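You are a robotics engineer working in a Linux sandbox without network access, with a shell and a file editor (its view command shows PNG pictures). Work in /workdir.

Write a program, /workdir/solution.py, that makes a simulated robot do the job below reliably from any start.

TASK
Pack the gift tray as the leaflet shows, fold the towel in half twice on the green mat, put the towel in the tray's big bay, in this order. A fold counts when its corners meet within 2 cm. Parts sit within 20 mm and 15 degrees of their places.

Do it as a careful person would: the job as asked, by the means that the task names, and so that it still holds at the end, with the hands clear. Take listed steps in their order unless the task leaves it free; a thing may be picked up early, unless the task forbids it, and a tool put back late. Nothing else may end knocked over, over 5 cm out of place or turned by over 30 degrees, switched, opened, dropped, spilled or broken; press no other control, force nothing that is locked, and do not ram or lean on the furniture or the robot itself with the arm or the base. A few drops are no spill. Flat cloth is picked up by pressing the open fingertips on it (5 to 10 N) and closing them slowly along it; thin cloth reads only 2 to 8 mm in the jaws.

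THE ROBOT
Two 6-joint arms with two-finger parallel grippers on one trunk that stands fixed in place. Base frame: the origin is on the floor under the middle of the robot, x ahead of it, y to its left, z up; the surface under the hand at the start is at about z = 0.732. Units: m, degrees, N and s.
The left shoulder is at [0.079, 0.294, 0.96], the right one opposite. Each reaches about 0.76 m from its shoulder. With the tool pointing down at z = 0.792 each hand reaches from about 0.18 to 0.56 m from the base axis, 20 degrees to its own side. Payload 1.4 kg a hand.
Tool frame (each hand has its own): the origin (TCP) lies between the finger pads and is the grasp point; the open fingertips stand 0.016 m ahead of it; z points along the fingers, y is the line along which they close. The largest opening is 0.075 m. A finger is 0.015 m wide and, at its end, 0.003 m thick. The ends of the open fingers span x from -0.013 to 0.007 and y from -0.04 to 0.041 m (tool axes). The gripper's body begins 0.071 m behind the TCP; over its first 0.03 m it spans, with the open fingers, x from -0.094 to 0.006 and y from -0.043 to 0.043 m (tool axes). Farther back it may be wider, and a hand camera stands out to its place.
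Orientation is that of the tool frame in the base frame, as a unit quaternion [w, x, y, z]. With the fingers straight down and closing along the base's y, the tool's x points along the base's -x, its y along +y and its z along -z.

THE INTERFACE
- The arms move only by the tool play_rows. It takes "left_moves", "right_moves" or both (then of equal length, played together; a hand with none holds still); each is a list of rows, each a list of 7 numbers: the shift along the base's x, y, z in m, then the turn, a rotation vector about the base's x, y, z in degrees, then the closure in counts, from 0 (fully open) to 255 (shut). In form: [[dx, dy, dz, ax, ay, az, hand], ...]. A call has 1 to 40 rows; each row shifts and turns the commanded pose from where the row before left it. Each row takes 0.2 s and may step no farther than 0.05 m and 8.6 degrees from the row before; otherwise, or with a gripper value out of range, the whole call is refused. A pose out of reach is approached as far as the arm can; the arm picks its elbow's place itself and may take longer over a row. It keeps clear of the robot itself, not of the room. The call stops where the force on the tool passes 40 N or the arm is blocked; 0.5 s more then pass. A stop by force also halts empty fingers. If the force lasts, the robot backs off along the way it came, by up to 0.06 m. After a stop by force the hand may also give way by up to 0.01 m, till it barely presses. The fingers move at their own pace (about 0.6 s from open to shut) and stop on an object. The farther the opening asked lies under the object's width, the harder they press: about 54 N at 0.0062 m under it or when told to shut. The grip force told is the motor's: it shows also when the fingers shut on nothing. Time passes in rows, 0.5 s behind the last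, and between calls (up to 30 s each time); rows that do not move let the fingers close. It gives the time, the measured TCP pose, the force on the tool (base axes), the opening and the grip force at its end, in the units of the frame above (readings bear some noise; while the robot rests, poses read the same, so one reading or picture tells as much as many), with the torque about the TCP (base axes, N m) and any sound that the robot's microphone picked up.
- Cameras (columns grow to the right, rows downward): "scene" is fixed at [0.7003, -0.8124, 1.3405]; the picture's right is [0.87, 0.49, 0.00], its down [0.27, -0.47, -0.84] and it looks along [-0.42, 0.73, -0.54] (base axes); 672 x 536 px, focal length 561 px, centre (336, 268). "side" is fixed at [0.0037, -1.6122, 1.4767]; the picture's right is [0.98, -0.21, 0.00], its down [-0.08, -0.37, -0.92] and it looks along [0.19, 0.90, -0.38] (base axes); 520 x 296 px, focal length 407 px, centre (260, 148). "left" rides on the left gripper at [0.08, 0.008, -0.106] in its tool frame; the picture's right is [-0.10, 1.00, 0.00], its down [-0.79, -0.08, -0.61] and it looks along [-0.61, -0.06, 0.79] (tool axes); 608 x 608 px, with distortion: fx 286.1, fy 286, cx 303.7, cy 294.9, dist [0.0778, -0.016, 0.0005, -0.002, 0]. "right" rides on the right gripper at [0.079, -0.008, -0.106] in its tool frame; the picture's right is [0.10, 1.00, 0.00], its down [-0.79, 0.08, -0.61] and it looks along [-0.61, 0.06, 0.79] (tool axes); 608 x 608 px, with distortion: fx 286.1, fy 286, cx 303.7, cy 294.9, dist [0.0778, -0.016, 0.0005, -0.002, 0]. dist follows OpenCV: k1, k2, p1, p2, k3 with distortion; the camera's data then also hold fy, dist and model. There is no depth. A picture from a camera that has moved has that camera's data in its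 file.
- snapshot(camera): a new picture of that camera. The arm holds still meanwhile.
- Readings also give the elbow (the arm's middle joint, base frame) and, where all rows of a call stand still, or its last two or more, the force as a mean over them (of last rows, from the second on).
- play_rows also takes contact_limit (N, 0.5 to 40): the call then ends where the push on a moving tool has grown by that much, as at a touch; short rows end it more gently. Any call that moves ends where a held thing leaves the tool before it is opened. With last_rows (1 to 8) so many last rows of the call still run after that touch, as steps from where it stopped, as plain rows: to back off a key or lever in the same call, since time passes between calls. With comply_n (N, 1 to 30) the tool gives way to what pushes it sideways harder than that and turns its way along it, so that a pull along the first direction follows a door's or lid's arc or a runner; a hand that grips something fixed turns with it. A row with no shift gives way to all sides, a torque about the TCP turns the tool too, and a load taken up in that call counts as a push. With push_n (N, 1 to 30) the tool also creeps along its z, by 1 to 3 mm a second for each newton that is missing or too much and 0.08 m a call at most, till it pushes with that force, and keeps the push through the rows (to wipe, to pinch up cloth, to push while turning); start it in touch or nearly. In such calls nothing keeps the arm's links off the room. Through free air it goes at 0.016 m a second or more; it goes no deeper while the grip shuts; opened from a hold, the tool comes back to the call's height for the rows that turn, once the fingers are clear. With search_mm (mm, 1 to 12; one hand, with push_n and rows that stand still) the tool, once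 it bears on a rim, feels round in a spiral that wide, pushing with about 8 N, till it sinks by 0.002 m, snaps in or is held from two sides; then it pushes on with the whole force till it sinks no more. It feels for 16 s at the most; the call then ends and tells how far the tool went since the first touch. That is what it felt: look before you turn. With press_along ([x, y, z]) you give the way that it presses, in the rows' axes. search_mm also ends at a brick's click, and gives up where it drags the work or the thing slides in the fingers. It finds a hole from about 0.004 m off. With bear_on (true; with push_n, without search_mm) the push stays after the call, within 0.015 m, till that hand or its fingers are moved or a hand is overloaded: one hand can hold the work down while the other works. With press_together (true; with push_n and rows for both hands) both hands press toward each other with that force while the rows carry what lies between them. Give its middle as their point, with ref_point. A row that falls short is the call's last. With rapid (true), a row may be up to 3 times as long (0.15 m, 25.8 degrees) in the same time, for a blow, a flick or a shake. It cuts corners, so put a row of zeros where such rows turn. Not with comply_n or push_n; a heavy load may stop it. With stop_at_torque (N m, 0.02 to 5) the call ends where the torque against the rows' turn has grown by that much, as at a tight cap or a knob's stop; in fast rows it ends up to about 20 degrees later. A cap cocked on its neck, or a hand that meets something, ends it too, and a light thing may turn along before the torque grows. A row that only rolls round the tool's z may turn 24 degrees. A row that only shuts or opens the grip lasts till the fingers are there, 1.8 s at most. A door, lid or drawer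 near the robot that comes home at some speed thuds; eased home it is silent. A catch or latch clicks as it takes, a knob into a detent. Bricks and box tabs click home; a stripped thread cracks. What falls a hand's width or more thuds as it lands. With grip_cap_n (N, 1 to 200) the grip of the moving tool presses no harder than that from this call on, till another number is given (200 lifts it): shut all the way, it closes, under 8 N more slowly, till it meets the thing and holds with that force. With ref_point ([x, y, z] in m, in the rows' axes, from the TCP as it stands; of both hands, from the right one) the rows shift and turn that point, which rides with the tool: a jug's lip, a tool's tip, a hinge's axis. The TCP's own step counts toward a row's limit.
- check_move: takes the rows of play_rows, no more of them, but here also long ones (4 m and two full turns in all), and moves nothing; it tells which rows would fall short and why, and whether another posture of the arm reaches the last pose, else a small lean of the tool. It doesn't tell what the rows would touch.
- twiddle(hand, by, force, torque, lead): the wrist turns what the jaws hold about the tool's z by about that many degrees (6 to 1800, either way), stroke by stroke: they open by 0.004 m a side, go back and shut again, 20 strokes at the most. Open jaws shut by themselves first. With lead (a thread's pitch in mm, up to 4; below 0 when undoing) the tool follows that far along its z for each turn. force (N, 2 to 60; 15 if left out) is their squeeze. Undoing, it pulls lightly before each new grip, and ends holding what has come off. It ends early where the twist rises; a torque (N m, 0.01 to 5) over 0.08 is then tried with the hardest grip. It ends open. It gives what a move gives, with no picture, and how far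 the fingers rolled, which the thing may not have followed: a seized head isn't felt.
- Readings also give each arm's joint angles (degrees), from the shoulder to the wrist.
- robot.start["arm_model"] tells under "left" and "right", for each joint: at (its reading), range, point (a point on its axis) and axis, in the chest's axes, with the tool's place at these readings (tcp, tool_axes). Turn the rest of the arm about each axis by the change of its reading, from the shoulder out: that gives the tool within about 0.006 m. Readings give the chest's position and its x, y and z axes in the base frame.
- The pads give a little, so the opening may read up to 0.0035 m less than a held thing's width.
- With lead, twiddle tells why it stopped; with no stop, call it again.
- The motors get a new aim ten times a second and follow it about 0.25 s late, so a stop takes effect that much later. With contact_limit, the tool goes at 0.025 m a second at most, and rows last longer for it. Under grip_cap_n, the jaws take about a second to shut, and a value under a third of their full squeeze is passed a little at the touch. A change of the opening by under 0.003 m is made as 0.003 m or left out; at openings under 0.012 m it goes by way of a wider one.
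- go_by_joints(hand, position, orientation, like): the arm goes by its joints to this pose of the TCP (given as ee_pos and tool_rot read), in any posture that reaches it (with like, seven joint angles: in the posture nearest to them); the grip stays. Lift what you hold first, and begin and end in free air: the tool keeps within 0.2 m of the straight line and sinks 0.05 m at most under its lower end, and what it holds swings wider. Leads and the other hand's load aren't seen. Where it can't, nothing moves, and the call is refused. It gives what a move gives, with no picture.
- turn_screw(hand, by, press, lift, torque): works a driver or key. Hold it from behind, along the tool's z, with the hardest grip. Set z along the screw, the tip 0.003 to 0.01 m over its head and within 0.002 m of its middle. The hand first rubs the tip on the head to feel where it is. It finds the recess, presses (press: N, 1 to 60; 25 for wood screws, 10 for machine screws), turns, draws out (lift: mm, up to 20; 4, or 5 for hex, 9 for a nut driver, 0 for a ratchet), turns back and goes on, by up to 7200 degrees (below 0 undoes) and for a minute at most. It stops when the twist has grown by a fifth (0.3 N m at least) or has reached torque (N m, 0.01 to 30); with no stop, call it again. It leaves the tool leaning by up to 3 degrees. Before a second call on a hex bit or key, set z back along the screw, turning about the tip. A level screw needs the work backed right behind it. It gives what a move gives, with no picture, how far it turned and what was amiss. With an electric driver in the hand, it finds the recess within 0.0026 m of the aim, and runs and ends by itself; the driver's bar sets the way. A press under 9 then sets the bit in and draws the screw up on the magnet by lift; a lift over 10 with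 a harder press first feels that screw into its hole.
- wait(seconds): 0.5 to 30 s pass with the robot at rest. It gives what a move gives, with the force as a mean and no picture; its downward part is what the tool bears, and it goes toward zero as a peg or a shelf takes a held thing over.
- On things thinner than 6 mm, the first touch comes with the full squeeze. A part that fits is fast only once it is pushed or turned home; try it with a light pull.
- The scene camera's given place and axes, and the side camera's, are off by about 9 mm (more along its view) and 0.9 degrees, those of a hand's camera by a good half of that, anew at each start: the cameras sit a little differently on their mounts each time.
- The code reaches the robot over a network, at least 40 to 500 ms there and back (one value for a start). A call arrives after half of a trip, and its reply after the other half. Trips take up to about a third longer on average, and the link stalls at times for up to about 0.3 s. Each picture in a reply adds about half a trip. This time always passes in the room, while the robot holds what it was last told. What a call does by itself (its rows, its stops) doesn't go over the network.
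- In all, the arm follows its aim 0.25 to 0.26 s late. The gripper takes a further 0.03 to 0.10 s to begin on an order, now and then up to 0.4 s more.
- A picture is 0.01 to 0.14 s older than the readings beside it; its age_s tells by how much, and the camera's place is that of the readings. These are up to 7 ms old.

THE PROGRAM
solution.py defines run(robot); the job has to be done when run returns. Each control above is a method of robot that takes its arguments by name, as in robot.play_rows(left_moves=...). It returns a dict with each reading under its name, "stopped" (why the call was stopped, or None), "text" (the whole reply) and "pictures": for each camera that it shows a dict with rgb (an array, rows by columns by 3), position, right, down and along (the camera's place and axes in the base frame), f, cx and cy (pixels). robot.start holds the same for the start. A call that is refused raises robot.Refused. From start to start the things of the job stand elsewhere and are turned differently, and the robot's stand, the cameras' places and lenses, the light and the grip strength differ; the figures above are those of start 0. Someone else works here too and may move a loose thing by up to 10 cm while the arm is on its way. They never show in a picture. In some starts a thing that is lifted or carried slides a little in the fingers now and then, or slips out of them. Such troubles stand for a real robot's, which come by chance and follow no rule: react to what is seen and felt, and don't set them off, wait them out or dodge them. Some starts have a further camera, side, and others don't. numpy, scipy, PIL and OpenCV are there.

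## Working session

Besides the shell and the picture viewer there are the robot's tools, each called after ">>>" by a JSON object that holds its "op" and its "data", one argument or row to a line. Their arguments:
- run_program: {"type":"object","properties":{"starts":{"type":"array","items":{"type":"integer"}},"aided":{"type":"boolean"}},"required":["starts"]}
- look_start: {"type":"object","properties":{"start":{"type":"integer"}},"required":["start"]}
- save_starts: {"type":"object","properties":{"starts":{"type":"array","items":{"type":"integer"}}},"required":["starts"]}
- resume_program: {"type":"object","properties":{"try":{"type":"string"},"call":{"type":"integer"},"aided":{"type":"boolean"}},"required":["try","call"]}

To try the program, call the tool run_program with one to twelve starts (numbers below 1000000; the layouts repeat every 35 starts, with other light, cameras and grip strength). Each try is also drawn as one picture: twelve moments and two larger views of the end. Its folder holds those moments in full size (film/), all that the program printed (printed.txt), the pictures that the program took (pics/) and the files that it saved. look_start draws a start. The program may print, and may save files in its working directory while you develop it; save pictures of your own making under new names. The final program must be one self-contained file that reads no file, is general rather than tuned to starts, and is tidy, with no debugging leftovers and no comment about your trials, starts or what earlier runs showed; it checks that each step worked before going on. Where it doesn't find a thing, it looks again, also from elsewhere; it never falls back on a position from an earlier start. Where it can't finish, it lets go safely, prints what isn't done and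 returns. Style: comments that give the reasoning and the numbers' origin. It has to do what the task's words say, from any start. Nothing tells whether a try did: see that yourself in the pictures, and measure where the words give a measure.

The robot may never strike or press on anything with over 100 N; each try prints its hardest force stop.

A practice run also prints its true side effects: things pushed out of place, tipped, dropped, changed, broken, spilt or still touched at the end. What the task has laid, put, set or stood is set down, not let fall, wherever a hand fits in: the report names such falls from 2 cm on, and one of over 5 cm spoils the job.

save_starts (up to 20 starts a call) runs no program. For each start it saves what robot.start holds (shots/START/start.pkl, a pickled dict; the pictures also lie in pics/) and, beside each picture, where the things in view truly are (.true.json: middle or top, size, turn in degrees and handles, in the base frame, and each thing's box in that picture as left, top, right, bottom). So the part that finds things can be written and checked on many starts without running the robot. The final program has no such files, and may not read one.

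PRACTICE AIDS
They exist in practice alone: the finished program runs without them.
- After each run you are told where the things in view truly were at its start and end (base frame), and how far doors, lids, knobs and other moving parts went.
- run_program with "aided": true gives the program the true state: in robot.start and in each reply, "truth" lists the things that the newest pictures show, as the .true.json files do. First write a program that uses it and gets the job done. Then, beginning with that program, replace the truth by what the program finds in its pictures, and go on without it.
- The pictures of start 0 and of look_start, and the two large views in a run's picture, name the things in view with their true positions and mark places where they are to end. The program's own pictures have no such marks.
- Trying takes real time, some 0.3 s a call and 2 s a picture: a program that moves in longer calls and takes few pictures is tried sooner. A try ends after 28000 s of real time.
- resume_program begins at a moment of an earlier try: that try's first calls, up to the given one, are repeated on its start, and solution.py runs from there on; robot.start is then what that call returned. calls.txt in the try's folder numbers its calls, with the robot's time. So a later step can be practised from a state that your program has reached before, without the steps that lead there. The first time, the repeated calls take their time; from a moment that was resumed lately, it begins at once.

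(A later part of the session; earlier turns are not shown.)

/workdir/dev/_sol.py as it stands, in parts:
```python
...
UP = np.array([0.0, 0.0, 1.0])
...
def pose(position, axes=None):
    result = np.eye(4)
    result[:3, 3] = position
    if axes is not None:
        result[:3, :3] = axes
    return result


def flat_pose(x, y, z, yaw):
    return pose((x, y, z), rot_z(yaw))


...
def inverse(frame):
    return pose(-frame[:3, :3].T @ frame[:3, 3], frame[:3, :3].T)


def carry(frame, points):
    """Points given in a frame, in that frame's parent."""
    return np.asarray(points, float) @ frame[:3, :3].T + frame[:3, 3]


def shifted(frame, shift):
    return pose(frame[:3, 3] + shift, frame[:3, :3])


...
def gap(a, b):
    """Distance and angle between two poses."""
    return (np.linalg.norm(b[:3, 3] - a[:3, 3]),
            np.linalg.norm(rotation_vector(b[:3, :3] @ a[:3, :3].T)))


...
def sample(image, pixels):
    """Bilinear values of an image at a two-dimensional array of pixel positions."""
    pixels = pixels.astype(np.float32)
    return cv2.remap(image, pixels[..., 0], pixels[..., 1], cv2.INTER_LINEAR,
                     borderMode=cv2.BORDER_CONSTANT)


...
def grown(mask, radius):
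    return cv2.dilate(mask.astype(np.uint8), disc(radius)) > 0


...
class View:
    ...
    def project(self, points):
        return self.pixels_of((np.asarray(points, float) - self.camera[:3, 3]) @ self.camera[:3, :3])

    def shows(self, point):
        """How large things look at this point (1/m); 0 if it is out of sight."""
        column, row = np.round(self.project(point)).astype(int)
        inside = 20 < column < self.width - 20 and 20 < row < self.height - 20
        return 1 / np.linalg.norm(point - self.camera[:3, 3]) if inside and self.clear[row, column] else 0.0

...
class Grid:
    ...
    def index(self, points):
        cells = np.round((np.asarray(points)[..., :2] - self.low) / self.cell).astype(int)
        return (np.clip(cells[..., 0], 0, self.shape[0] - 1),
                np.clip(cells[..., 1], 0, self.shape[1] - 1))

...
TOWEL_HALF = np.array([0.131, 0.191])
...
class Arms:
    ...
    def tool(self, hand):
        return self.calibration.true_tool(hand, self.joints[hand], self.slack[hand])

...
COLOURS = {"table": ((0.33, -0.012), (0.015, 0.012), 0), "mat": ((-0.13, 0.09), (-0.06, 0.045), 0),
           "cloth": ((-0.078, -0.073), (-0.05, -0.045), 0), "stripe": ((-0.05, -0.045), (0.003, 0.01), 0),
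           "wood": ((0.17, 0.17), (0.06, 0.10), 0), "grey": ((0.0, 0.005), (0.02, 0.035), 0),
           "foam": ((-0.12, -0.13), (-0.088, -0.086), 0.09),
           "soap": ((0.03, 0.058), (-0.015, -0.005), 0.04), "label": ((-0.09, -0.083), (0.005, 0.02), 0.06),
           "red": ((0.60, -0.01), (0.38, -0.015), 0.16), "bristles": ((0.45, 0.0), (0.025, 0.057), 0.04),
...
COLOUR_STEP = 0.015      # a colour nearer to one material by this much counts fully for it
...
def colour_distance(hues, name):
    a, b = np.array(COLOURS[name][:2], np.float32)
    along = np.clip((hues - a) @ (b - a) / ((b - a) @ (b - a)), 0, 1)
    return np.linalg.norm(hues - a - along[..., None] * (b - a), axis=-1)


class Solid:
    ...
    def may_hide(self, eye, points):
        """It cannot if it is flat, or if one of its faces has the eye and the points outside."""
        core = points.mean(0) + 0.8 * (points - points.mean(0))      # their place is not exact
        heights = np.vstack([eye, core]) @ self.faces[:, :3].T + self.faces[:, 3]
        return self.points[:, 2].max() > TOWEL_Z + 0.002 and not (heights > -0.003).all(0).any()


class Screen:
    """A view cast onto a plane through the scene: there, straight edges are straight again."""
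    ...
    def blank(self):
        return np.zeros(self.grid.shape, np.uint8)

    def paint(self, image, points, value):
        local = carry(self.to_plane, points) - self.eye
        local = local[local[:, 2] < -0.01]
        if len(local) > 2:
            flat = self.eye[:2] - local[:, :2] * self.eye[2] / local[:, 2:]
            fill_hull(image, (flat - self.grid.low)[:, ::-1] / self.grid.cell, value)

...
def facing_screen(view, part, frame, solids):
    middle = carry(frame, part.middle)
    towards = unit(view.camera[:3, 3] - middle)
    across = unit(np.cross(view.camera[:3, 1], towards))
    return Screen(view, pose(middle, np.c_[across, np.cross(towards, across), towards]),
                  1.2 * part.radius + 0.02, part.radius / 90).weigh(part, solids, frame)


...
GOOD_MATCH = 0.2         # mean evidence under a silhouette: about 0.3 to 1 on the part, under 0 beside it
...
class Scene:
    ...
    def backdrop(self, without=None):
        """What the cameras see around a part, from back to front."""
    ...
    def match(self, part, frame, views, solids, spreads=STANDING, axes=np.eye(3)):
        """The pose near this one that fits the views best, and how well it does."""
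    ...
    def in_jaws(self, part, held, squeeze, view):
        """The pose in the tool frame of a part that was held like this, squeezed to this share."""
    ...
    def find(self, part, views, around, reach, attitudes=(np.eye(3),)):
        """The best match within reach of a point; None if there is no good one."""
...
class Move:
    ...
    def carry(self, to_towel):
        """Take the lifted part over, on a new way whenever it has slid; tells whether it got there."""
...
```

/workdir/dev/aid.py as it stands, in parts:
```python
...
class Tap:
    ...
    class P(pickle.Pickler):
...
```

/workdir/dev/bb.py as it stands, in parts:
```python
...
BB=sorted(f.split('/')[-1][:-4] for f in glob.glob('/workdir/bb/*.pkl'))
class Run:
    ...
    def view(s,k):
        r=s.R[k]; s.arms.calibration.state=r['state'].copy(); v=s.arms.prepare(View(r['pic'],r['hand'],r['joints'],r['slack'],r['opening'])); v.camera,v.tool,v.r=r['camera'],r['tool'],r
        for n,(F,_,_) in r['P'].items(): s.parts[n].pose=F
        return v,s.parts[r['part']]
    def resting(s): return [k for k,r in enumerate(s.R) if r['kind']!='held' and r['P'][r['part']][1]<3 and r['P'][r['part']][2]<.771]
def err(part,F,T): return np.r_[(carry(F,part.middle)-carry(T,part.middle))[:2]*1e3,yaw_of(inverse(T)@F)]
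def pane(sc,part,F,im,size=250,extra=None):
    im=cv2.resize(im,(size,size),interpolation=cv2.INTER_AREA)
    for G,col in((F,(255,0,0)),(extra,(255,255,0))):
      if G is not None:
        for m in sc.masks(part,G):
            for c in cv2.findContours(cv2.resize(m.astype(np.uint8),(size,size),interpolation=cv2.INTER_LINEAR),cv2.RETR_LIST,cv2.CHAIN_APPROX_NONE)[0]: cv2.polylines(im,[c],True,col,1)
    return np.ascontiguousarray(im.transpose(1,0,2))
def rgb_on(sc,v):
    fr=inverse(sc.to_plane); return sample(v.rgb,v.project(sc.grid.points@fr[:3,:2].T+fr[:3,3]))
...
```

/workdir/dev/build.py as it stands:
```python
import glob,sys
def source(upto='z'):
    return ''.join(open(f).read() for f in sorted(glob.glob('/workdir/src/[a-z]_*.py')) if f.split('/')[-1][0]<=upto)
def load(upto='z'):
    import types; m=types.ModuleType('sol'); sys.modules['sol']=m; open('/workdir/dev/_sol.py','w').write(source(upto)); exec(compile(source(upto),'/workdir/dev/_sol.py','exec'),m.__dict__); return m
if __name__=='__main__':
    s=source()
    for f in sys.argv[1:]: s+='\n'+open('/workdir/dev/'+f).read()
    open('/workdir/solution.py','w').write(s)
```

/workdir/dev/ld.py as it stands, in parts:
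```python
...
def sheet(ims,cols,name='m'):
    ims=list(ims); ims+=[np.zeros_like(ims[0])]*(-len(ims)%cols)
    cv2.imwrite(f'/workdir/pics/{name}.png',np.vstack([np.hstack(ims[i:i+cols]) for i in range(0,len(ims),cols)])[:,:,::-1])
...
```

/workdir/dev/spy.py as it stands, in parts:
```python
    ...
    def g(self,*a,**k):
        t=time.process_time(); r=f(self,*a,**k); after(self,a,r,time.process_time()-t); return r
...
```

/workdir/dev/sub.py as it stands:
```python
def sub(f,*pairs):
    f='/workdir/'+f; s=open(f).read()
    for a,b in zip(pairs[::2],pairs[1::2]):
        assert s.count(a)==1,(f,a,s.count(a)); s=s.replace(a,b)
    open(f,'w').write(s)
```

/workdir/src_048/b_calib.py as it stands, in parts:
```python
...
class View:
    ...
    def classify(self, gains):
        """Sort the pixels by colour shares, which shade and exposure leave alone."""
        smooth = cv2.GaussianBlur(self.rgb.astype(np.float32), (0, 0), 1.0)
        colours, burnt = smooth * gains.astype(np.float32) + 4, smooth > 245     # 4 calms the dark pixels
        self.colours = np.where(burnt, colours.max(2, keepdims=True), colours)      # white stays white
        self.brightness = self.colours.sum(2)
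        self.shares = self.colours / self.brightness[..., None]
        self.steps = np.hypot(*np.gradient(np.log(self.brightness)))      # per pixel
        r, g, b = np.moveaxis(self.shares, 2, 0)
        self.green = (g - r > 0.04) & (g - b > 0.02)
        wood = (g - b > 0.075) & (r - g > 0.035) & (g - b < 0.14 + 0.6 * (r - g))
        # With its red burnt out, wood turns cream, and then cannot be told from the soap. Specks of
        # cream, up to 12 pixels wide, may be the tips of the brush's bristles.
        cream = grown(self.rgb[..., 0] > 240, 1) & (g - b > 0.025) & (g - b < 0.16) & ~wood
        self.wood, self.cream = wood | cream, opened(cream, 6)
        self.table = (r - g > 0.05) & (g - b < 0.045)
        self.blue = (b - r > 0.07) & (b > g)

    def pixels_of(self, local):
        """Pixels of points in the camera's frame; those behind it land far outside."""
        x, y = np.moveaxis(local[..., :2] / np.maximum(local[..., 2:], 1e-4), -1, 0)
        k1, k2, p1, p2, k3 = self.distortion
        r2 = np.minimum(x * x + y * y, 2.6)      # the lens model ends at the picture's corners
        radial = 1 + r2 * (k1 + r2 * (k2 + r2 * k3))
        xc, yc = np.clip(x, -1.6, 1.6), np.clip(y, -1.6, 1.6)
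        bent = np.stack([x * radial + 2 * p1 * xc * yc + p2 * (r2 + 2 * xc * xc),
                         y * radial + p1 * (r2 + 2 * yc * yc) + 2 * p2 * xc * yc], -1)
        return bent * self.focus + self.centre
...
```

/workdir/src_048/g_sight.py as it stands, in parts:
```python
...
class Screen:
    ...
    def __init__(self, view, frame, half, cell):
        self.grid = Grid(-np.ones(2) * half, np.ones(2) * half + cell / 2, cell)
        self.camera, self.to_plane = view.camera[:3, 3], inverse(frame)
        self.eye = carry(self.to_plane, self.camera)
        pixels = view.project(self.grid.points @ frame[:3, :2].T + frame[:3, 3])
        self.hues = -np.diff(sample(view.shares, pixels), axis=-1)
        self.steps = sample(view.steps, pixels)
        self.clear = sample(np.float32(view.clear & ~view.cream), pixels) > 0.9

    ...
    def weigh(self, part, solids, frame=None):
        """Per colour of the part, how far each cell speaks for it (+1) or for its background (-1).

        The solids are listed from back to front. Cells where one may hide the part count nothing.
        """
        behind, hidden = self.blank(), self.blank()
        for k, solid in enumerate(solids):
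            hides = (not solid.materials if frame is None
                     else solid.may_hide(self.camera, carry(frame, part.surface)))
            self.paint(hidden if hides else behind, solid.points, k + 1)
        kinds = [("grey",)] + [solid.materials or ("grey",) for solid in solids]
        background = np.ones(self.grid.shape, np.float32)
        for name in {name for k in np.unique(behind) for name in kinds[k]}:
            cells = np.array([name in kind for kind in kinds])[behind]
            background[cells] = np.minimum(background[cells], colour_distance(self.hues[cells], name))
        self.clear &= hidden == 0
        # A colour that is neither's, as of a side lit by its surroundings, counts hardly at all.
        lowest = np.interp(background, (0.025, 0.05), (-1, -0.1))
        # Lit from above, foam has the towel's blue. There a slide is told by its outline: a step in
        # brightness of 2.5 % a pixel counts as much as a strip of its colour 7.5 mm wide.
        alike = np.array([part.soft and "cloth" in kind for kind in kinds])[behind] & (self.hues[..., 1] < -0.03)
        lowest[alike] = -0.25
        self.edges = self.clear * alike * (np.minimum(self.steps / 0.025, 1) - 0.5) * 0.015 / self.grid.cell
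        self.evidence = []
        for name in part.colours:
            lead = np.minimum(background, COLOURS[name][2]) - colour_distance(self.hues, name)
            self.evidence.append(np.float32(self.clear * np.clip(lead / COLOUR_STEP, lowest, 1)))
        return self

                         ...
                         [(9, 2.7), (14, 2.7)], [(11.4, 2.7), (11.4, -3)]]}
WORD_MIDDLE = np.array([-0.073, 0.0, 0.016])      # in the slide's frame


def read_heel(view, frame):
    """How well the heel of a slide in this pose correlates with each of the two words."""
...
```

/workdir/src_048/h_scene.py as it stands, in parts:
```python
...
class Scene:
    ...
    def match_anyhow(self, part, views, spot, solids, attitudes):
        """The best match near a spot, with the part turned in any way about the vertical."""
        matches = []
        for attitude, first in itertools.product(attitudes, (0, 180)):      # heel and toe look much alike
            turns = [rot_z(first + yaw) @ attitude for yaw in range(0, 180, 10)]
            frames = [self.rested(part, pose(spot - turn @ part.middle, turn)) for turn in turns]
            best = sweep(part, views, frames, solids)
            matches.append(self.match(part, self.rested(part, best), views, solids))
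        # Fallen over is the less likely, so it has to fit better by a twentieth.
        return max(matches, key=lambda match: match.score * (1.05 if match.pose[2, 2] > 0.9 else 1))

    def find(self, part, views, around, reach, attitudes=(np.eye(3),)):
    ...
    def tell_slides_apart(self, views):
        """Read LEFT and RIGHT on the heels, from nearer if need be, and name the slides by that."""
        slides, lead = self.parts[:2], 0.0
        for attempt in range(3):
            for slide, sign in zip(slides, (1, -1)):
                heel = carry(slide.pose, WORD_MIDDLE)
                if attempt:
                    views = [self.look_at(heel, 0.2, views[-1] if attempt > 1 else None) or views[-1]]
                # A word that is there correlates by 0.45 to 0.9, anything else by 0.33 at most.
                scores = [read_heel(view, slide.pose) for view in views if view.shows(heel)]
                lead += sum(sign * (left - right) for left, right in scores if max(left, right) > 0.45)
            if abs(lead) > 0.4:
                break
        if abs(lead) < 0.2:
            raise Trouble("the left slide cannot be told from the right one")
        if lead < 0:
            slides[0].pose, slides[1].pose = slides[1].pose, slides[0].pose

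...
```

View /workdir/pics/m.png

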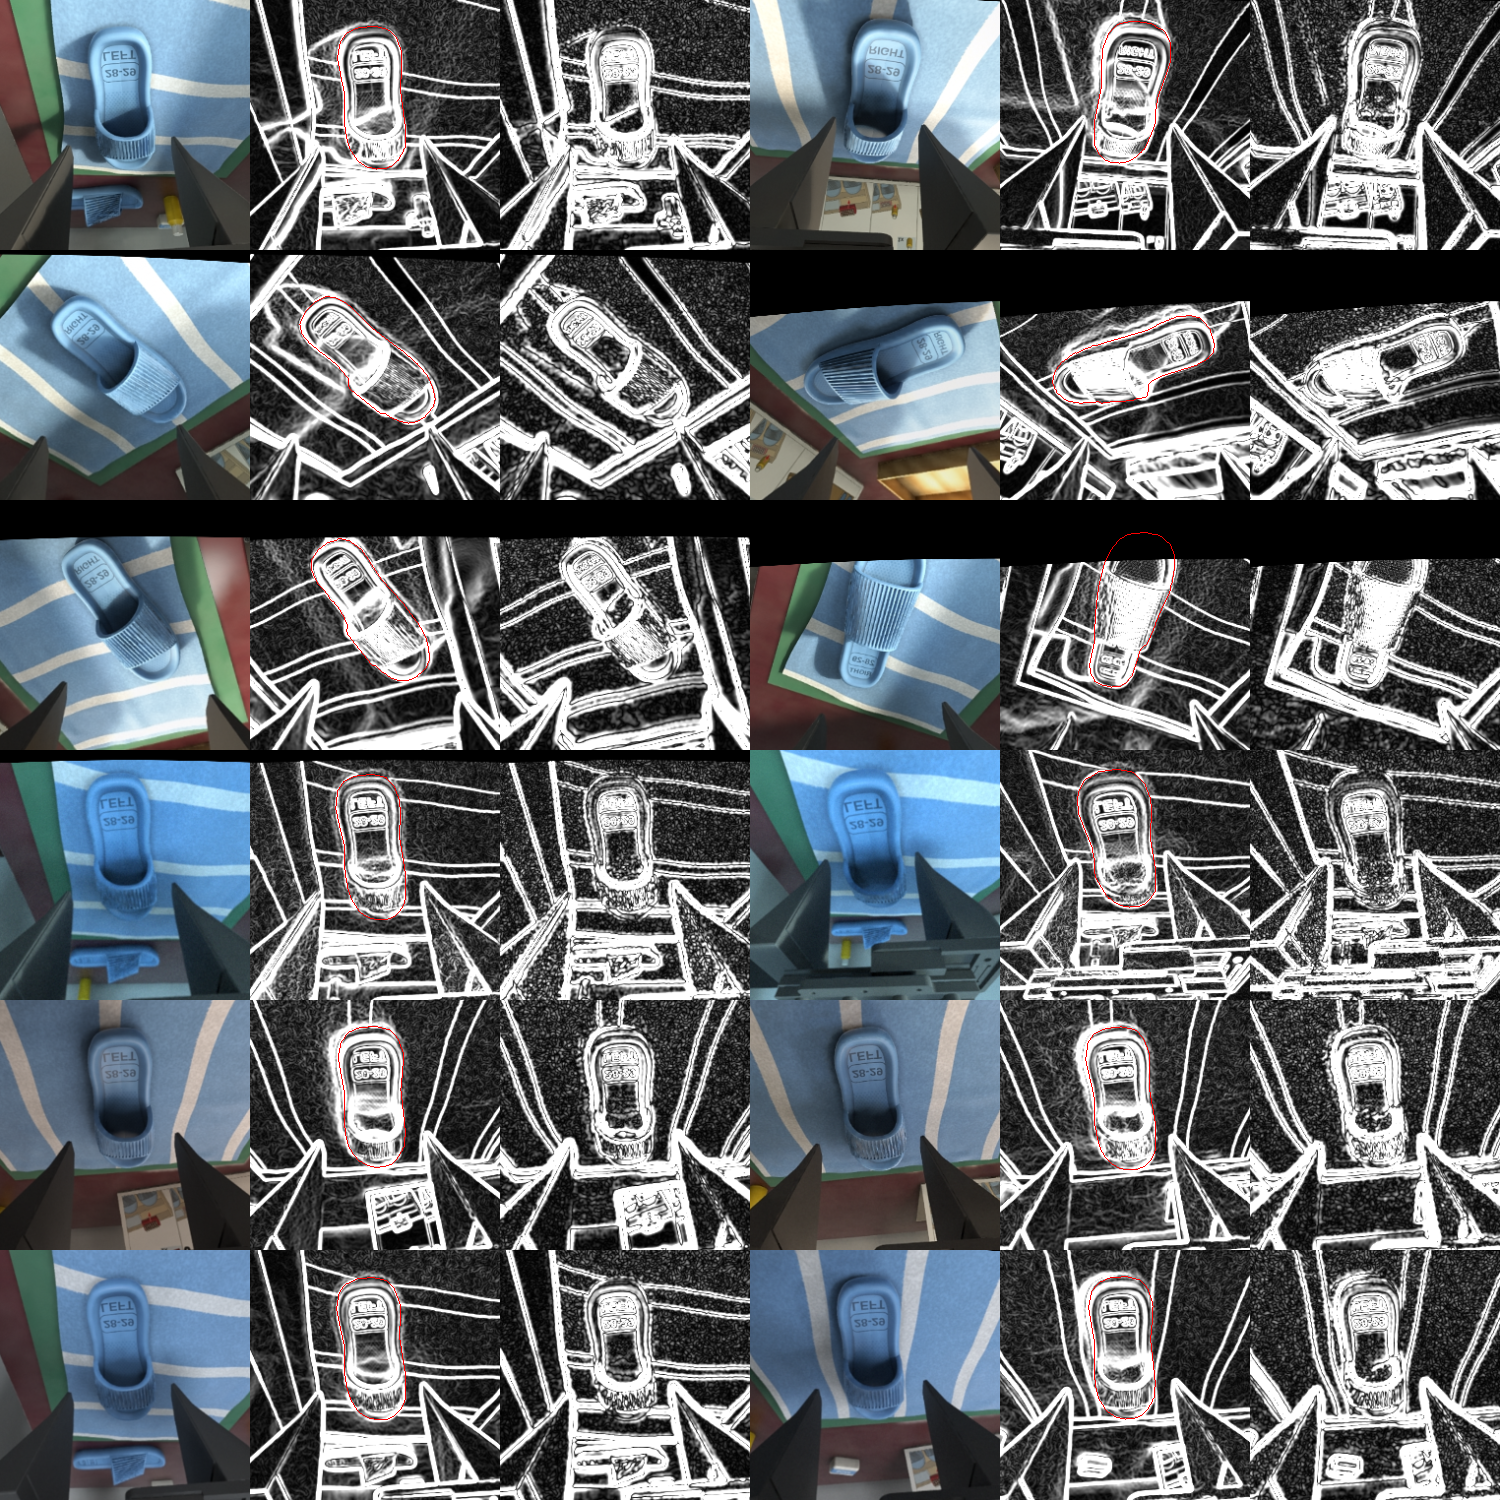

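```bash
cd /workdir/dev; cat > t_bb3.py <<'E'
# evaluates variants of the evidence on cloth
from bb import *
import multiprocessing as mp
PAR={}
def relief(view):
    key=(PAR.get('s0',0),PAR.get('s1',3),PAR.get('s2',1.5),PAR.get('gap',4))
    c=view.__dict__.setdefault('_rel',{})
    if key not in c:
        L=np.log(view.brightness); g=lambda X,s:cv2.GaussianBlur(X,(0,0),s) if s else X
        R=g(np.abs(g(L,key[0])-g(L,key[1])),key[2])
        blue=view.shares[...,2]-view.shares[...,1]>.03
        c[key]=R,np.float32(~grown(~blue,key[3]))
    return c[key]
_init=Screen.__init__
def init(self,view,frame,half,cell):
    _init(self,view,frame,half,cell); self.view=view; self.px=view.project(self.grid.points @ frame[:3, :2].T + frame[:3, 3])
Screen.__init__=init
def weigh(self, part, solids, frame=None):
    behind, hidden = self.blank(), self.blank()
    for k, solid in enumerate(solids):
        hides = (not solid.materials if frame is None else solid.may_hide(self.camera, carry(frame, part.surface)))
        self.paint(hidden if hides else behind, solid.points, k + 1)
    kinds = [("grey",)] + [solid.materials or ("grey",) for solid in solids]
    background = np.ones(self.grid.shape, np.float32)
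    for name in {name for k in np.unique(behind) for name in kinds[k]}:
        cells = np.array([name in kind for kind in kinds])[behind]
        background[cells] = np.minimum(background[cells], colour_distance(self.hues[cells], name))
    self.clear &= hidden == 0
    lowest = np.interp(background, (0.025, 0.05), (-1, -0.1))
    alike = np.array([part.soft and "cloth" in kind for kind in kinds])[behind] & (self.hues[..., 1] < -0.03)
    lowest[alike] = -PAR.get('low',.25)
    self.edges = self.clear * alike * (np.minimum(self.steps / 0.025, 1) - 0.5) * PAR.get('edge',0.015) / self.grid.cell
    self.evidence = []
    for name in part.colours:
        lead = np.minimum(background, COLOURS[name][2]) - colour_distance(self.hues, name)
        E=np.clip(lead / COLOUR_STEP, lowest, 1)
        if PAR.get('w') and (alike&self.clear).sum()>50:
            R,inner=relief(self.view); R,inner=sample(R,self.px),sample(inner,self.px)>.5
            noise=np.percentile(R[alike&self.clear],PAR.get('pc',30)); 
            B=np.clip(np.log((R+1e-5)/(noise*PAR.get('k',2.2)+1e-5))/PAR.get('sl',.5),-1,1)
            B=np.where(inner,B,np.minimum(B,PAR.get('rim',0)))
            w=PAR['w']
            if PAR.get('mode')=='min': E=np.where(alike,np.where(B<0,np.minimum(E*(1-w)+w*B,E),E*(1-w)+w*B),E)
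            else: E=np.where(alike,(1-w)*E+w*B,E)
        self.evidence.append(np.float32(self.clear * E))
    return self
Screen.weigh=weigh
def job(a):
    run,variants=a; D=Run(run); rows=[]; ks=D.resting()
    if len(ks)>8: ks=ks[:14] if '048' in run else ks[:8]
    for k in ks:
        v,p=D.view(k); T=p.pose; S=D.scene.backdrop(p); rng=np.random.default_rng(k)
        F=T@flat_pose(*rng.normal(0,.003,2),0,rng.normal(0,2.5)); row=[]
        for par in variants:
            PAR.clear(); PAR.update(par); m=D.scene.match(p,F,[v],S); row.append(np.r_[err(p,m.pose,T),m.quality,m.seen])
        rows.append((run,v.r['n'],np.array(row)))
    return rows
def evaluate(variants,runs):
    with mp.Pool(2) as P: rows=sum(P.map(job,[(r,variants) for r in runs],1),[])
    A=np.array([r[2] for r in rows]); bad=np.array(['048' in r[0] for r in rows])
    for i,par in enumerate(variants):
        d=np.hypot(A[:,i,0],A[:,i,1]); y=np.abs(A[:,i,2]); q=A[:,i,3]
        print(par,'\n   rest d %.1f/%.1f/%.1f yaw %.1f/%.1f/%.1f q %.2f/%.2f | 048 d %.1f/%.1f yaw %.1f/%.1f q %.2f'%(d[~bad].mean(),np.percentile(d[~bad],95),d[~bad].max(),y[~bad].mean(),np.percentile(y[~bad],95),y[~bad].max(),q[~bad].min(),np.median(q[~bad]),d[bad].mean(),d[bad].max(),y[bad].mean(),y[bad].max(),q[bad].min()),len(d))
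    return rows
SOME=['048_start1068','031_start21','031_start16','044_start9','042_start1','043_start36','032_start10','032_start27','044_start24','044_start26','042_start33','043_start5']
if __name__=='__main__':
    t=time.time(); evaluate(eval(sys.argv[1]),BB if len(sys.argv)>2 else SOME); print(time.time()-t)
E
python3 t_bb3.py "[{},dict(w=.5),dict(w=.7),dict(w=1),dict(w=.5,edge=.008),dict(w=.5,k=3)]"
```

```text
{} 
   rest d 3.5/5.8/8.6 yaw 1.3/3.1/3.9 q 0.45/0.84 | 048 d 7.4/24.7 yaw 3.6/18.3 q 0.79 82
{'w': 0.5} 
   rest d 3.5/5.6/6.2 yaw 1.4/3.0/4.1 q 0.60/0.80 | 048 d 3.7/7.5 yaw 1.4/4.1 q 0.76 82
{'w': 0.7} 
   rest d 3.5/5.5/6.2 yaw 1.4/3.1/4.1 q 0.66/0.80 | 048 d 4.5/9.3 yaw 1.4/3.2 q 0.65 82
{'w': 1} 
   rest d 4.1/8.7/11.6 yaw 1.4/3.3/4.1 q 0.49/0.80 | 048 d 4.1/10.3 yaw 1.4/3.2 q 0.47 82
{'w': 0.5, 'edge': 0.008} 
   rest d 3.3/5.5/5.9 yaw 1.3/2.9/3.4 q 0.50/0.70 | 048 d 4.6/9.3 yaw 1.2/3.1 q 0.64 82
{'w': 0.5, 'k': 3} 
   rest d 3.5/5.5/6.3 yaw 1.4/3.1/4.1 q 0.52/0.71 | 048 d 4.2/9.8 yaw 1.4/3.8 q 0.67 82
19.728787422180176
```

```bash
cd /workdir/dev; cat > t_bb4.py <<'E'
from t_bb3 import *
import t_bb3
def job2(a):
    run,variants=a; D=Run(run); rows=[]; ks=D.resting()
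    ks=ks[:20] if '048' in run else ks[:8]
    for k in ks:
        v,p=D.view(k); T=p.pose; S=D.scene.backdrop(p); rng=np.random.default_rng(k); row=[]
        # the slide has been moved: the prior is 5..10 cm off, on the towel
        for _ in range(50):
            a=rng.uniform(0,6.28); F=shifted(T,np.r_[np.cos(a),np.sin(a),0]*rng.uniform(.04,.1))
            if v.shows(F[:3,3]) and (np.abs(carry(inverse(D.arms.calibration.mat),F[:3,3])[:2])<TOWEL_HALF-.02).all(): break
        else: F=None
        for par in variants:
            PAR.clear(); PAR.update(par); fooled=np.nan
            if F is not None:
                m=D.scene.match(p,F,[v],S); fooled=m.quality>GOOD_MATCH and gap(F,m.pose)[0]<.015
            seen=D.scene.match(p,T,[v],S).seen
            f=D.scene.find(p,[v],T[:3,3]+rng.normal(0,.01,3),.06,[np.eye(3)]+p.topples) if seen>.75 else None
            e=np.r_[err(p,f.pose,T),f.pose[2,2]] if f else np.full(4,np.nan)
            row.append(np.r_[fooled,seen>.75,e])
        rows.append((run,v.r['n'],np.array(row)))
    return rows
if __name__=='__main__':
    t=time.time(); variants=eval(sys.argv[1])
    with mp.Pool(2) as P: rows=sum(P.map(job2,[(r,variants) for r in (BB if len(sys.argv)>2 else SOME)],1),[])
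    A=np.array([r[2] for r in rows])
    for i,par in enumerate(variants):
        s=A[:,i,1]>0; ok=(np.hypot(A[:,i,2],A[:,i,3])<12)&(np.abs(A[:,i,4])<8)&(A[:,i,5]>.9)
        print(par,'fooled %d/%d'%(np.nansum(A[:,i,0]),np.isfinite(A[:,i,0]).sum()),'found %d/%d'%(ok.sum(),s.sum()),[(r[0][:3]+r[0][9:],r[1],a[2:].round().astype(int).tolist() if np.isfinite(a[2]) else None) for r,a,o,u in zip(rows,A[:,i],ok,s) if u and not o][:12])
    print(time.time()-t)
E
python3 t_bb4.py "[{},dict(w=.5),dict(w=.65)]"
```

```text
{} fooled 4/88 found 57/77 [('0481068', 62, [29, -5, 108, 1]), ('0481068', 65, [-4, -1, 172, 1]), ('0481068', 104, [-41, 13, 165, 1]), ('0481068', 108, [12, -11, 152, 1]), ('0481068', 111, [16, 40, -160, 1]), ('0481068', 140, [27, 25, -71, -1]), ('0481068', 143, [-4, 14, -171, 1]), ('0481068', 149, [22, 14, -73, -1]), ('0481068', 152, [24, -3, -77, 1]), ('0481068', 157, [22, 15, -73, -1]), ('0481068', 160, [25, -5, -75, 1]), ('0481068', 165, [22, 14, -75, -1])]
{'w': 0.5} fooled 0/88 found 75/77 [('03121', 112, [1, 2, 177, 1]), ('04426', 102, [0, 3, 178, 1])]
{'w': 0.65} fooled 1/88 found 75/78 [('0481068', 104, [19, 1, 176, 1]), ('03121', 66, None), ('03116', 58, [2, 3, 179, 1])]
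139.39657855033875
```

```bash
cd /workdir/dev; cat > /tmp/ed.py <<'E'
from sub import sub
sub('src/b_calib.py','''        self.blue = (b - r > 0.07) & (b > g)
''','''        self.blue = (b - r > 0.07) & (b > g)

    @functools.cached_property
    def relief(self):
        """From -1 where blue is as smooth as the towel to +1 where it is as rich in edges as a slide."""
        logs = np.log(self.brightness)
        detail = cv2.GaussianBlur(np.abs(logs - cv2.GaussianBlur(logs, (0, 0), 3)), (0, 0), 1.5) + 1e-5
        grain = np.percentile(detail[self.blue], 30) if self.blue.any() else 1.0
        # The towel stays under twice its grain, except within 4 pixels of a stripe or of its own edge.
        return np.clip(2 * np.log(detail / (2.2 * grain)), -1, ~grown(~self.blue, 4)).astype(np.float32)
''')
sub('src/g_sight.py','''        self.steps = sample(view.steps, pixels)
''','''        self.steps, self.relief = sample(view.steps, pixels), sample(view.relief, pixels)
''','''        # Lit from above, foam has the towel's blue. There a slide is told by its outline: a step in
        # brightness of 2.5 % a pixel counts as much as a strip of its colour 7.5 mm wide.
''','''        # Lit foam has the towel's blue, and the shaded towel the foam's. So there a slide is told half by
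        # its relief, and by its outline: a step of 2.5 % a pixel counts as a strip of it 7.5 mm wide.
''','''            self.evidence.append(np.float32(self.clear * np.clip(lead / COLOUR_STEP, lowest, 1)))
''','''            lead = np.clip(lead / COLOUR_STEP, lowest, 1)
            self.evidence.append(np.float32(self.clear * np.where(alike, (lead + self.relief) / 2, lead)))
''')
sub('src/h_scene.py','''        # Fallen over is the less likely, so it has to fit better by a twentieth.
        return max(matches, key=lambda match: match.score * (1.05 if match.pose[2, 2] > 0.9 else 1))
''','''
        def merit(match):
            """Fallen over is the less likely, by a twentieth; a word read on the heel all but settles it."""
            upright = match.pose[2, 2] > 0.9
            worded = upright and part.soft and any(read_heel(view, match.pose).max() > WORD_SEEN for view in views)
            return match.score * (1.3 if worded else 1.05 if upright else 1)

        return max(matches, key=merit)
''','''                # A word that is there correlates by 0.45 to 0.9, anything else by 0.33 at most.
''','','''if max(left, right) > 0.45)''','''if max(left, right) > WORD_SEEN)''')
sub('src/g_sight.py','''WORD_MIDDLE = np.array([-0.073, 0.0, 0.016])      # in the slide's frame
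''','''WORD_MIDDLE = np.array([-0.073, 0.0, 0.016])      # in the slide's frame
WORD_SEEN = 0.45      # a word that is there correlates by 0.45 to 0.9, anything else by 0.33 at most
''')
E
PYTHONPATH=. python3 /tmp/ed.py; sed -i 's/^Screen.weigh=weigh/if os.environ.get("OLD"): Screen.weigh=weigh/' t_bb3.py; python3 t_bb3.py "[{}]" all;  OLD=1 python3 t_bb3.py "[{},dict(w=.5)]" all; python3 t_bb4.py "[{}]" all
```

```text
{} 
   rest d 3.4/5.8/12.7 yaw 1.4/3.0/6.5 q 0.55/0.81 | 048 d 3.7/7.5 yaw 1.4/3.5 q 0.78 270
17.366978645324707
{} 
   rest d 3.3/6.0/8.6 yaw 1.3/3.1/5.6 q 0.41/0.83 | 048 d 7.4/24.7 yaw 3.6/18.3 q 0.79 270
{'w': 0.5} 
   rest d 3.5/5.9/12.8 yaw 1.3/3.0/5.9 q 0.54/0.79 | 048 d 3.7/7.5 yaw 1.4/4.1 q 0.76 270
26.3849196434021
{} fooled 0/276 found 234/237 [('03121', 66, [3, 4, -180, 1]), ('03222', 59, [1, 13, 0, 1]), ('03227', 66, [14, 9, 1, 1])]
145.93295407295227
```

```bash
cd /workdir/dev; cat > t_bb5.py <<'E'
from t_bb3 import *
rows=evaluate([{}],BB)
rows.sort(key=lambda r:-np.hypot(*r[2][0,:2])-r[2][0,2]*0)
ims=[]
for run,n,a in rows[:12]:
    D=Run(run); k=[r['n'] for r in D.R].index(n); v,p=D.view(k); S=D.scene.backdrop(p); sc=facing_screen(v,p,p.pose,S); rng=np.random.default_rng(k)
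    F=p.pose@flat_pose(*rng.normal(0,.003,2),0,rng.normal(0,2.5)); m=D.scene.match(p,F,[v],S)
    a_,b=pane(sc,p,None,rgb_on(sc,v)),pane(sc,p,p.pose,ev(sc),extra=m.pose)
    cv2.putText(b,'%s %d %s'%(run[:3]+run[9:],n,a[0,:3].round()),(3,14),0,.45,(255,255,0),1); ims+=[a_,b]
sheet(ims,6)
A=np.array([r[2][0] for r in rows]); print(A[:,:3].mean(0),A[:,:3].std(0))
E
python3 t_bb5.py
```

```text
{} 
   rest d 3.4/5.8/12.7 yaw 1.4/3.0/6.5 q 0.55/0.81 | 048 d 3.7/7.5 yaw 1.4/3.5 q 0.78 270
[-1.653   2.0667 -0.3841] [1.6394 2.1919 1.636 ]
```

View /workdir/pics/m.png

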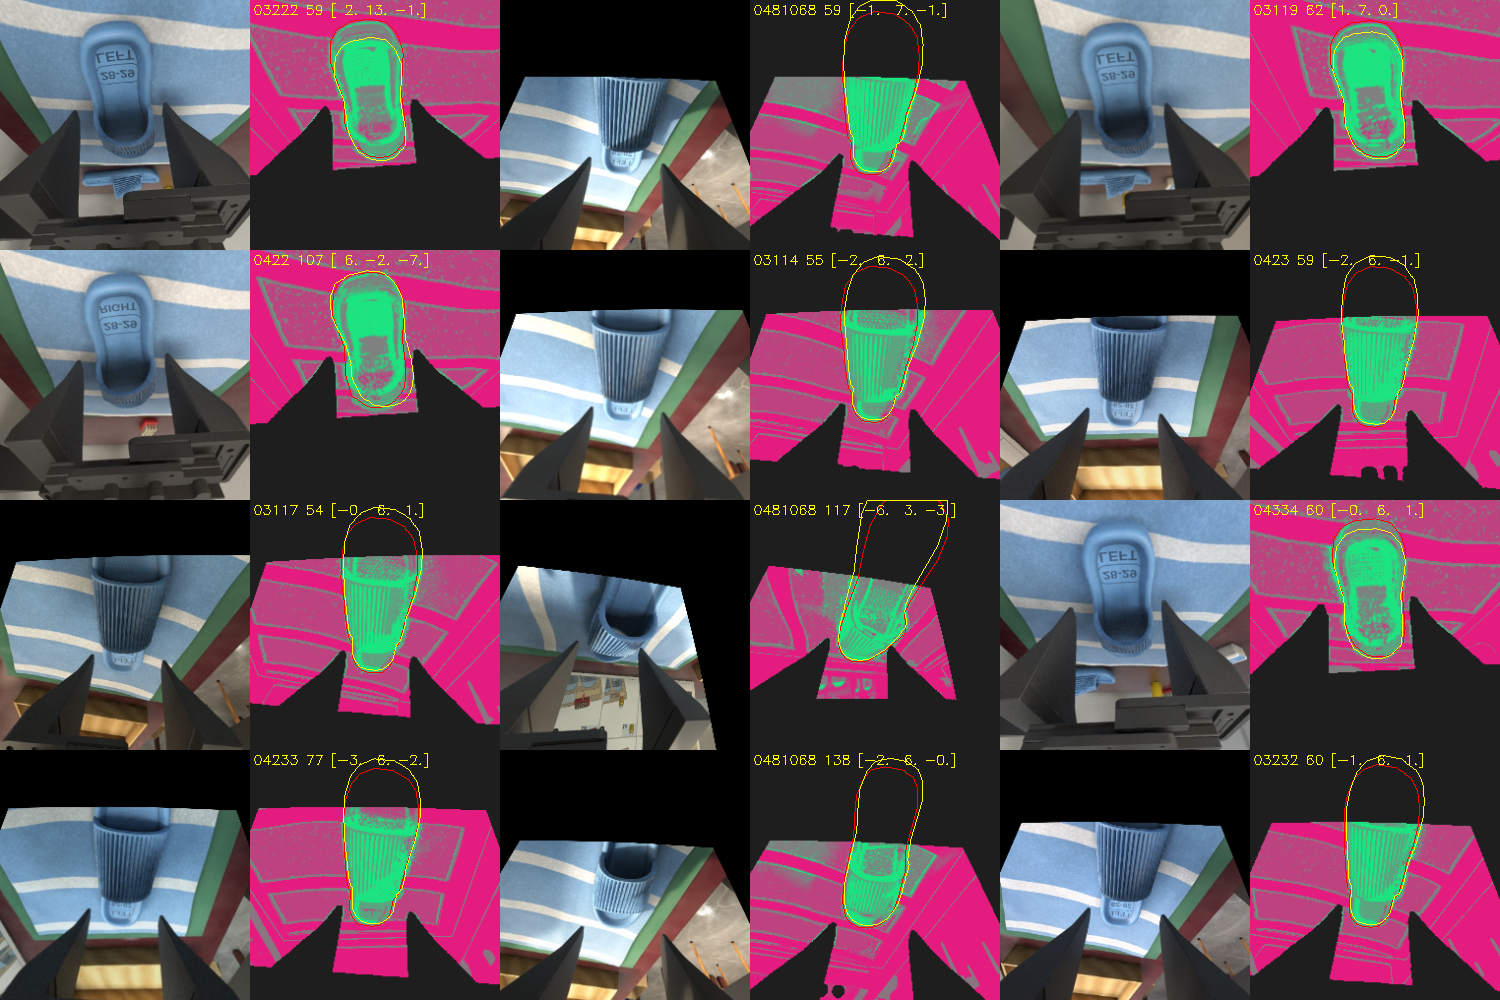

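```bash
cd /workdir/dev; OLD=1 python3 t_bb3.py "[dict(w=.5,edge=.01),dict(w=.5,edge=.007),dict(w=.4,edge=.01),dict(w=.4,edge=.015),dict(w=.5,edge=.01,k=1.8),dict(w=.5,edge=.01,s1=5),dict(w=.5,edge=.015,s1=5),dict(w=.5,edge=.01,low=.5),dict(w=.5,edge=.01,low=.1)]" all
```

```text
{'w': 0.5, 'edge': 0.01} 
   rest d 3.3/5.8/12.8 yaw 1.2/2.8/4.1 q 0.46/0.72 | 048 d 4.6/9.3 yaw 1.2/3.1 q 0.67 270
{'w': 0.5, 'edge': 0.007} 
   rest d 3.0/5.4/11.6 yaw 1.2/3.0/3.7 q 0.45/0.67 | 048 d 4.5/9.3 yaw 1.3/3.7 q 0.63 270
{'w': 0.4, 'edge': 0.01} 
   rest d 3.2/5.6/11.7 yaw 1.2/2.8/4.1 q 0.44/0.73 | 048 d 4.3/7.9 yaw 1.1/3.1 q 0.67 270
{'w': 0.4, 'edge': 0.015} 
   rest d 3.4/6.0/12.3 yaw 1.3/3.0/6.5 q 0.51/0.80 | 048 d 3.6/7.0 yaw 1.5/4.1 q 0.75 270
{'w': 0.5, 'edge': 0.01, 'k': 1.8} 
   rest d 3.2/5.6/11.2 yaw 1.3/3.0/4.1 q 0.52/0.77 | 048 d 4.3/7.9 yaw 1.0/3.1 q 0.73 270
{'w': 0.5, 'edge': 0.01, 's1': 5} 
   rest d 3.2/5.6/6.7 yaw 1.3/3.0/3.8 q 0.54/0.79 | 048 d 4.2/7.9 yaw 1.3/3.7 q 0.74 270
{'w': 0.5, 'edge': 0.015, 's1': 5} 
   rest d 3.4/5.8/7.3 yaw 1.4/3.0/6.5 q 0.61/0.86 | 048 d 3.8/7.5 yaw 1.3/3.8 q 0.82 270
{'w': 0.5, 'edge': 0.01, 'low': 0.5} 
   rest d 3.3/5.6/12.8 yaw 1.2/2.8/3.7 q 0.43/0.69 | 048 d 4.7/9.3 yaw 1.3/3.4 q 0.64 270
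{'w': 0.5, 'edge': 0.01, 'low': 0.1} 
   rest d 3.3/5.6/12.8 yaw 1.3/3.0/4.1 q 0.50/0.73 | 048 d 4.1/7.9 yaw 1.0/3.1 q 0.70 270
90.22077012062073
```

```bash
cd /workdir/dev; cat > /tmp/ed.py <<'E'
from sub import sub
sub('src/b_calib.py','np.abs(logs - cv2.GaussianBlur(logs, (0, 0), 3))','np.abs(logs - cv2.GaussianBlur(logs, (0, 0), 5))')
sub('src/g_sight.py','strip of it 7.5 mm wide','strip of it 5 mm wide','- 0.5) * 0.015 / self.grid.cell','- 0.5) * 0.01 / self.grid.cell')
E
PYTHONPATH=. python3 /tmp/ed.py; python3 t_bb3.py "[{}]" all; python3 t_bb4.py "[{}]" all
cat > t_bb6.py <<'E'
from t_bb3 import *
def job3(run):
    D=Run(run); rows=[]
    for k,r in enumerate(D.R):
        if r['kind']!='held' or r['P'][r['part']][1]>4: continue
        v,p=D.view(k); T=p.pose; rng=np.random.default_rng(k); held=inverse(v.tool)@T@flat_pose(rng.normal(0,.002),0,0,0)
        seen=D.scene.in_jaws(p,held,r['opening']/.059,v); d,a=gap(inverse(inverse(v.tool)@T),inverse(seen)); rows.append((d*1e3,a,seen is held))
    return rows
with mp.Pool(2) as P: A=np.array(sum(P.map(job3,BB,1),[]))
print(len(A),A.mean(0),np.percentile(A,95,axis=0),A.max(0),((A[:,0]>5)|(A[:,1]>7)).sum())
E
python3 t_bb6.py; OLD=1 python3 t_bb6.py
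```

```text
{} 
   rest d 3.2/5.6/6.7 yaw 1.3/3.0/3.8 q 0.56/0.80 | 048 d 4.2/7.9 yaw 1.2/3.1 q 0.75 270
17.432252168655396
{} fooled 0/276 found 237/238 [('03232', 107, [0, 5, 179, 1])]
150.75775623321533
206 [3.3042 1.8268 0.0146] [7.6347 4.6934 0.    ] [17.1913  7.7626  1.    ] 28
206 [4.7006 2.5489 0.    ] [13.3386  6.4832  0.    ] [19.3199 10.7166  0.    ] 67
```

```bash
cd /workdir/dev; cat > t_bb7.py <<'E'
from t_bb3 import *
def job3(run):
    D=Run(run); rows=[]
    for k,r in enumerate(D.R):
        if r['kind']!='held' or r['P'][r['part']][1]>4: continue
        v,p=D.view(k); T=shifted(p.pose,(r['P'][r['part']][2]-carry(p.pose,p.middle)[2])*UP); rng=np.random.default_rng(k); held=inverse(v.tool)@T@flat_pose(rng.normal(0,.002),0,0,0)
        seen=D.scene.in_jaws(p,held,r['opening']/.059,v); e=(carry(v.tool@seen,p.middle)-carry(T,p.middle))*1e3; rows.append((np.linalg.norm(e),run,r['n'],e.round(),r['P'][r['part']][1],r['opening'],round(T[2,3],3)))
    return rows
with mp.Pool(2) as P: A=sum(P.map(job3,BB,1),[])
for a in sorted(A,key=lambda a:-a[0])[:10]: print(a)
E
python3 t_bb7.py
```

```text
(np.float64(12.502851496181915), '042_start11', 94, array([ -3.,  -1., -12.]), 4, 0.0335, np.float64(0.788))
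(np.float64(12.50080090432222), '042_start33', 187, array([  1.,   0., -12.]), 1, 0.0322, np.float64(0.776))
(np.float64(12.102644304990063), '042_start3', 102, array([  1.,   1., -12.]), 2, 0.0326, np.float64(0.792))
(np.float64(11.386899544432042), '044_start10', 91, array([  3.,  -0., -11.]), 2, 0.0332, np.float64(0.775))
(np.float64(10.790863887976874), '042_start34', 86, array([ 2., 10., -3.]), 1, 0.0318, np.float64(0.769))
(np.float64(10.33607383106543), '042_start3', 99, array([  1.,   1., -10.]), 0, 0.0326, np.float64(0.777))
(np.float64(9.6092765938714), '042_start34', 122, array([-5., -2., -8.]), 4, 0.0328, np.float64(0.786))
(np.float64(7.835325714184135), '032_start10', 50, array([-1., -1., -8.]), 2, 0.035, np.float64(0.79))
(np.float64(6.577215200651219), '032_start10', 99, array([ 2., -0., -6.]), 1, 0.0332, np.float64(0.778))
(np.float64(6.508297876039259), '042_start1', 99, array([ 1.,  1., -6.]), 1, 0.0329, np.float64(0.779))
```

```bash
cd /workdir; python3 dev/build.py; python3 -c "import solution; print('ok')"; awk 'length>120' solution.py | wc -l; rm -rf src_049; cp -r src src_049; cp solution.py plain_049.py
```

```text
ok
0
```

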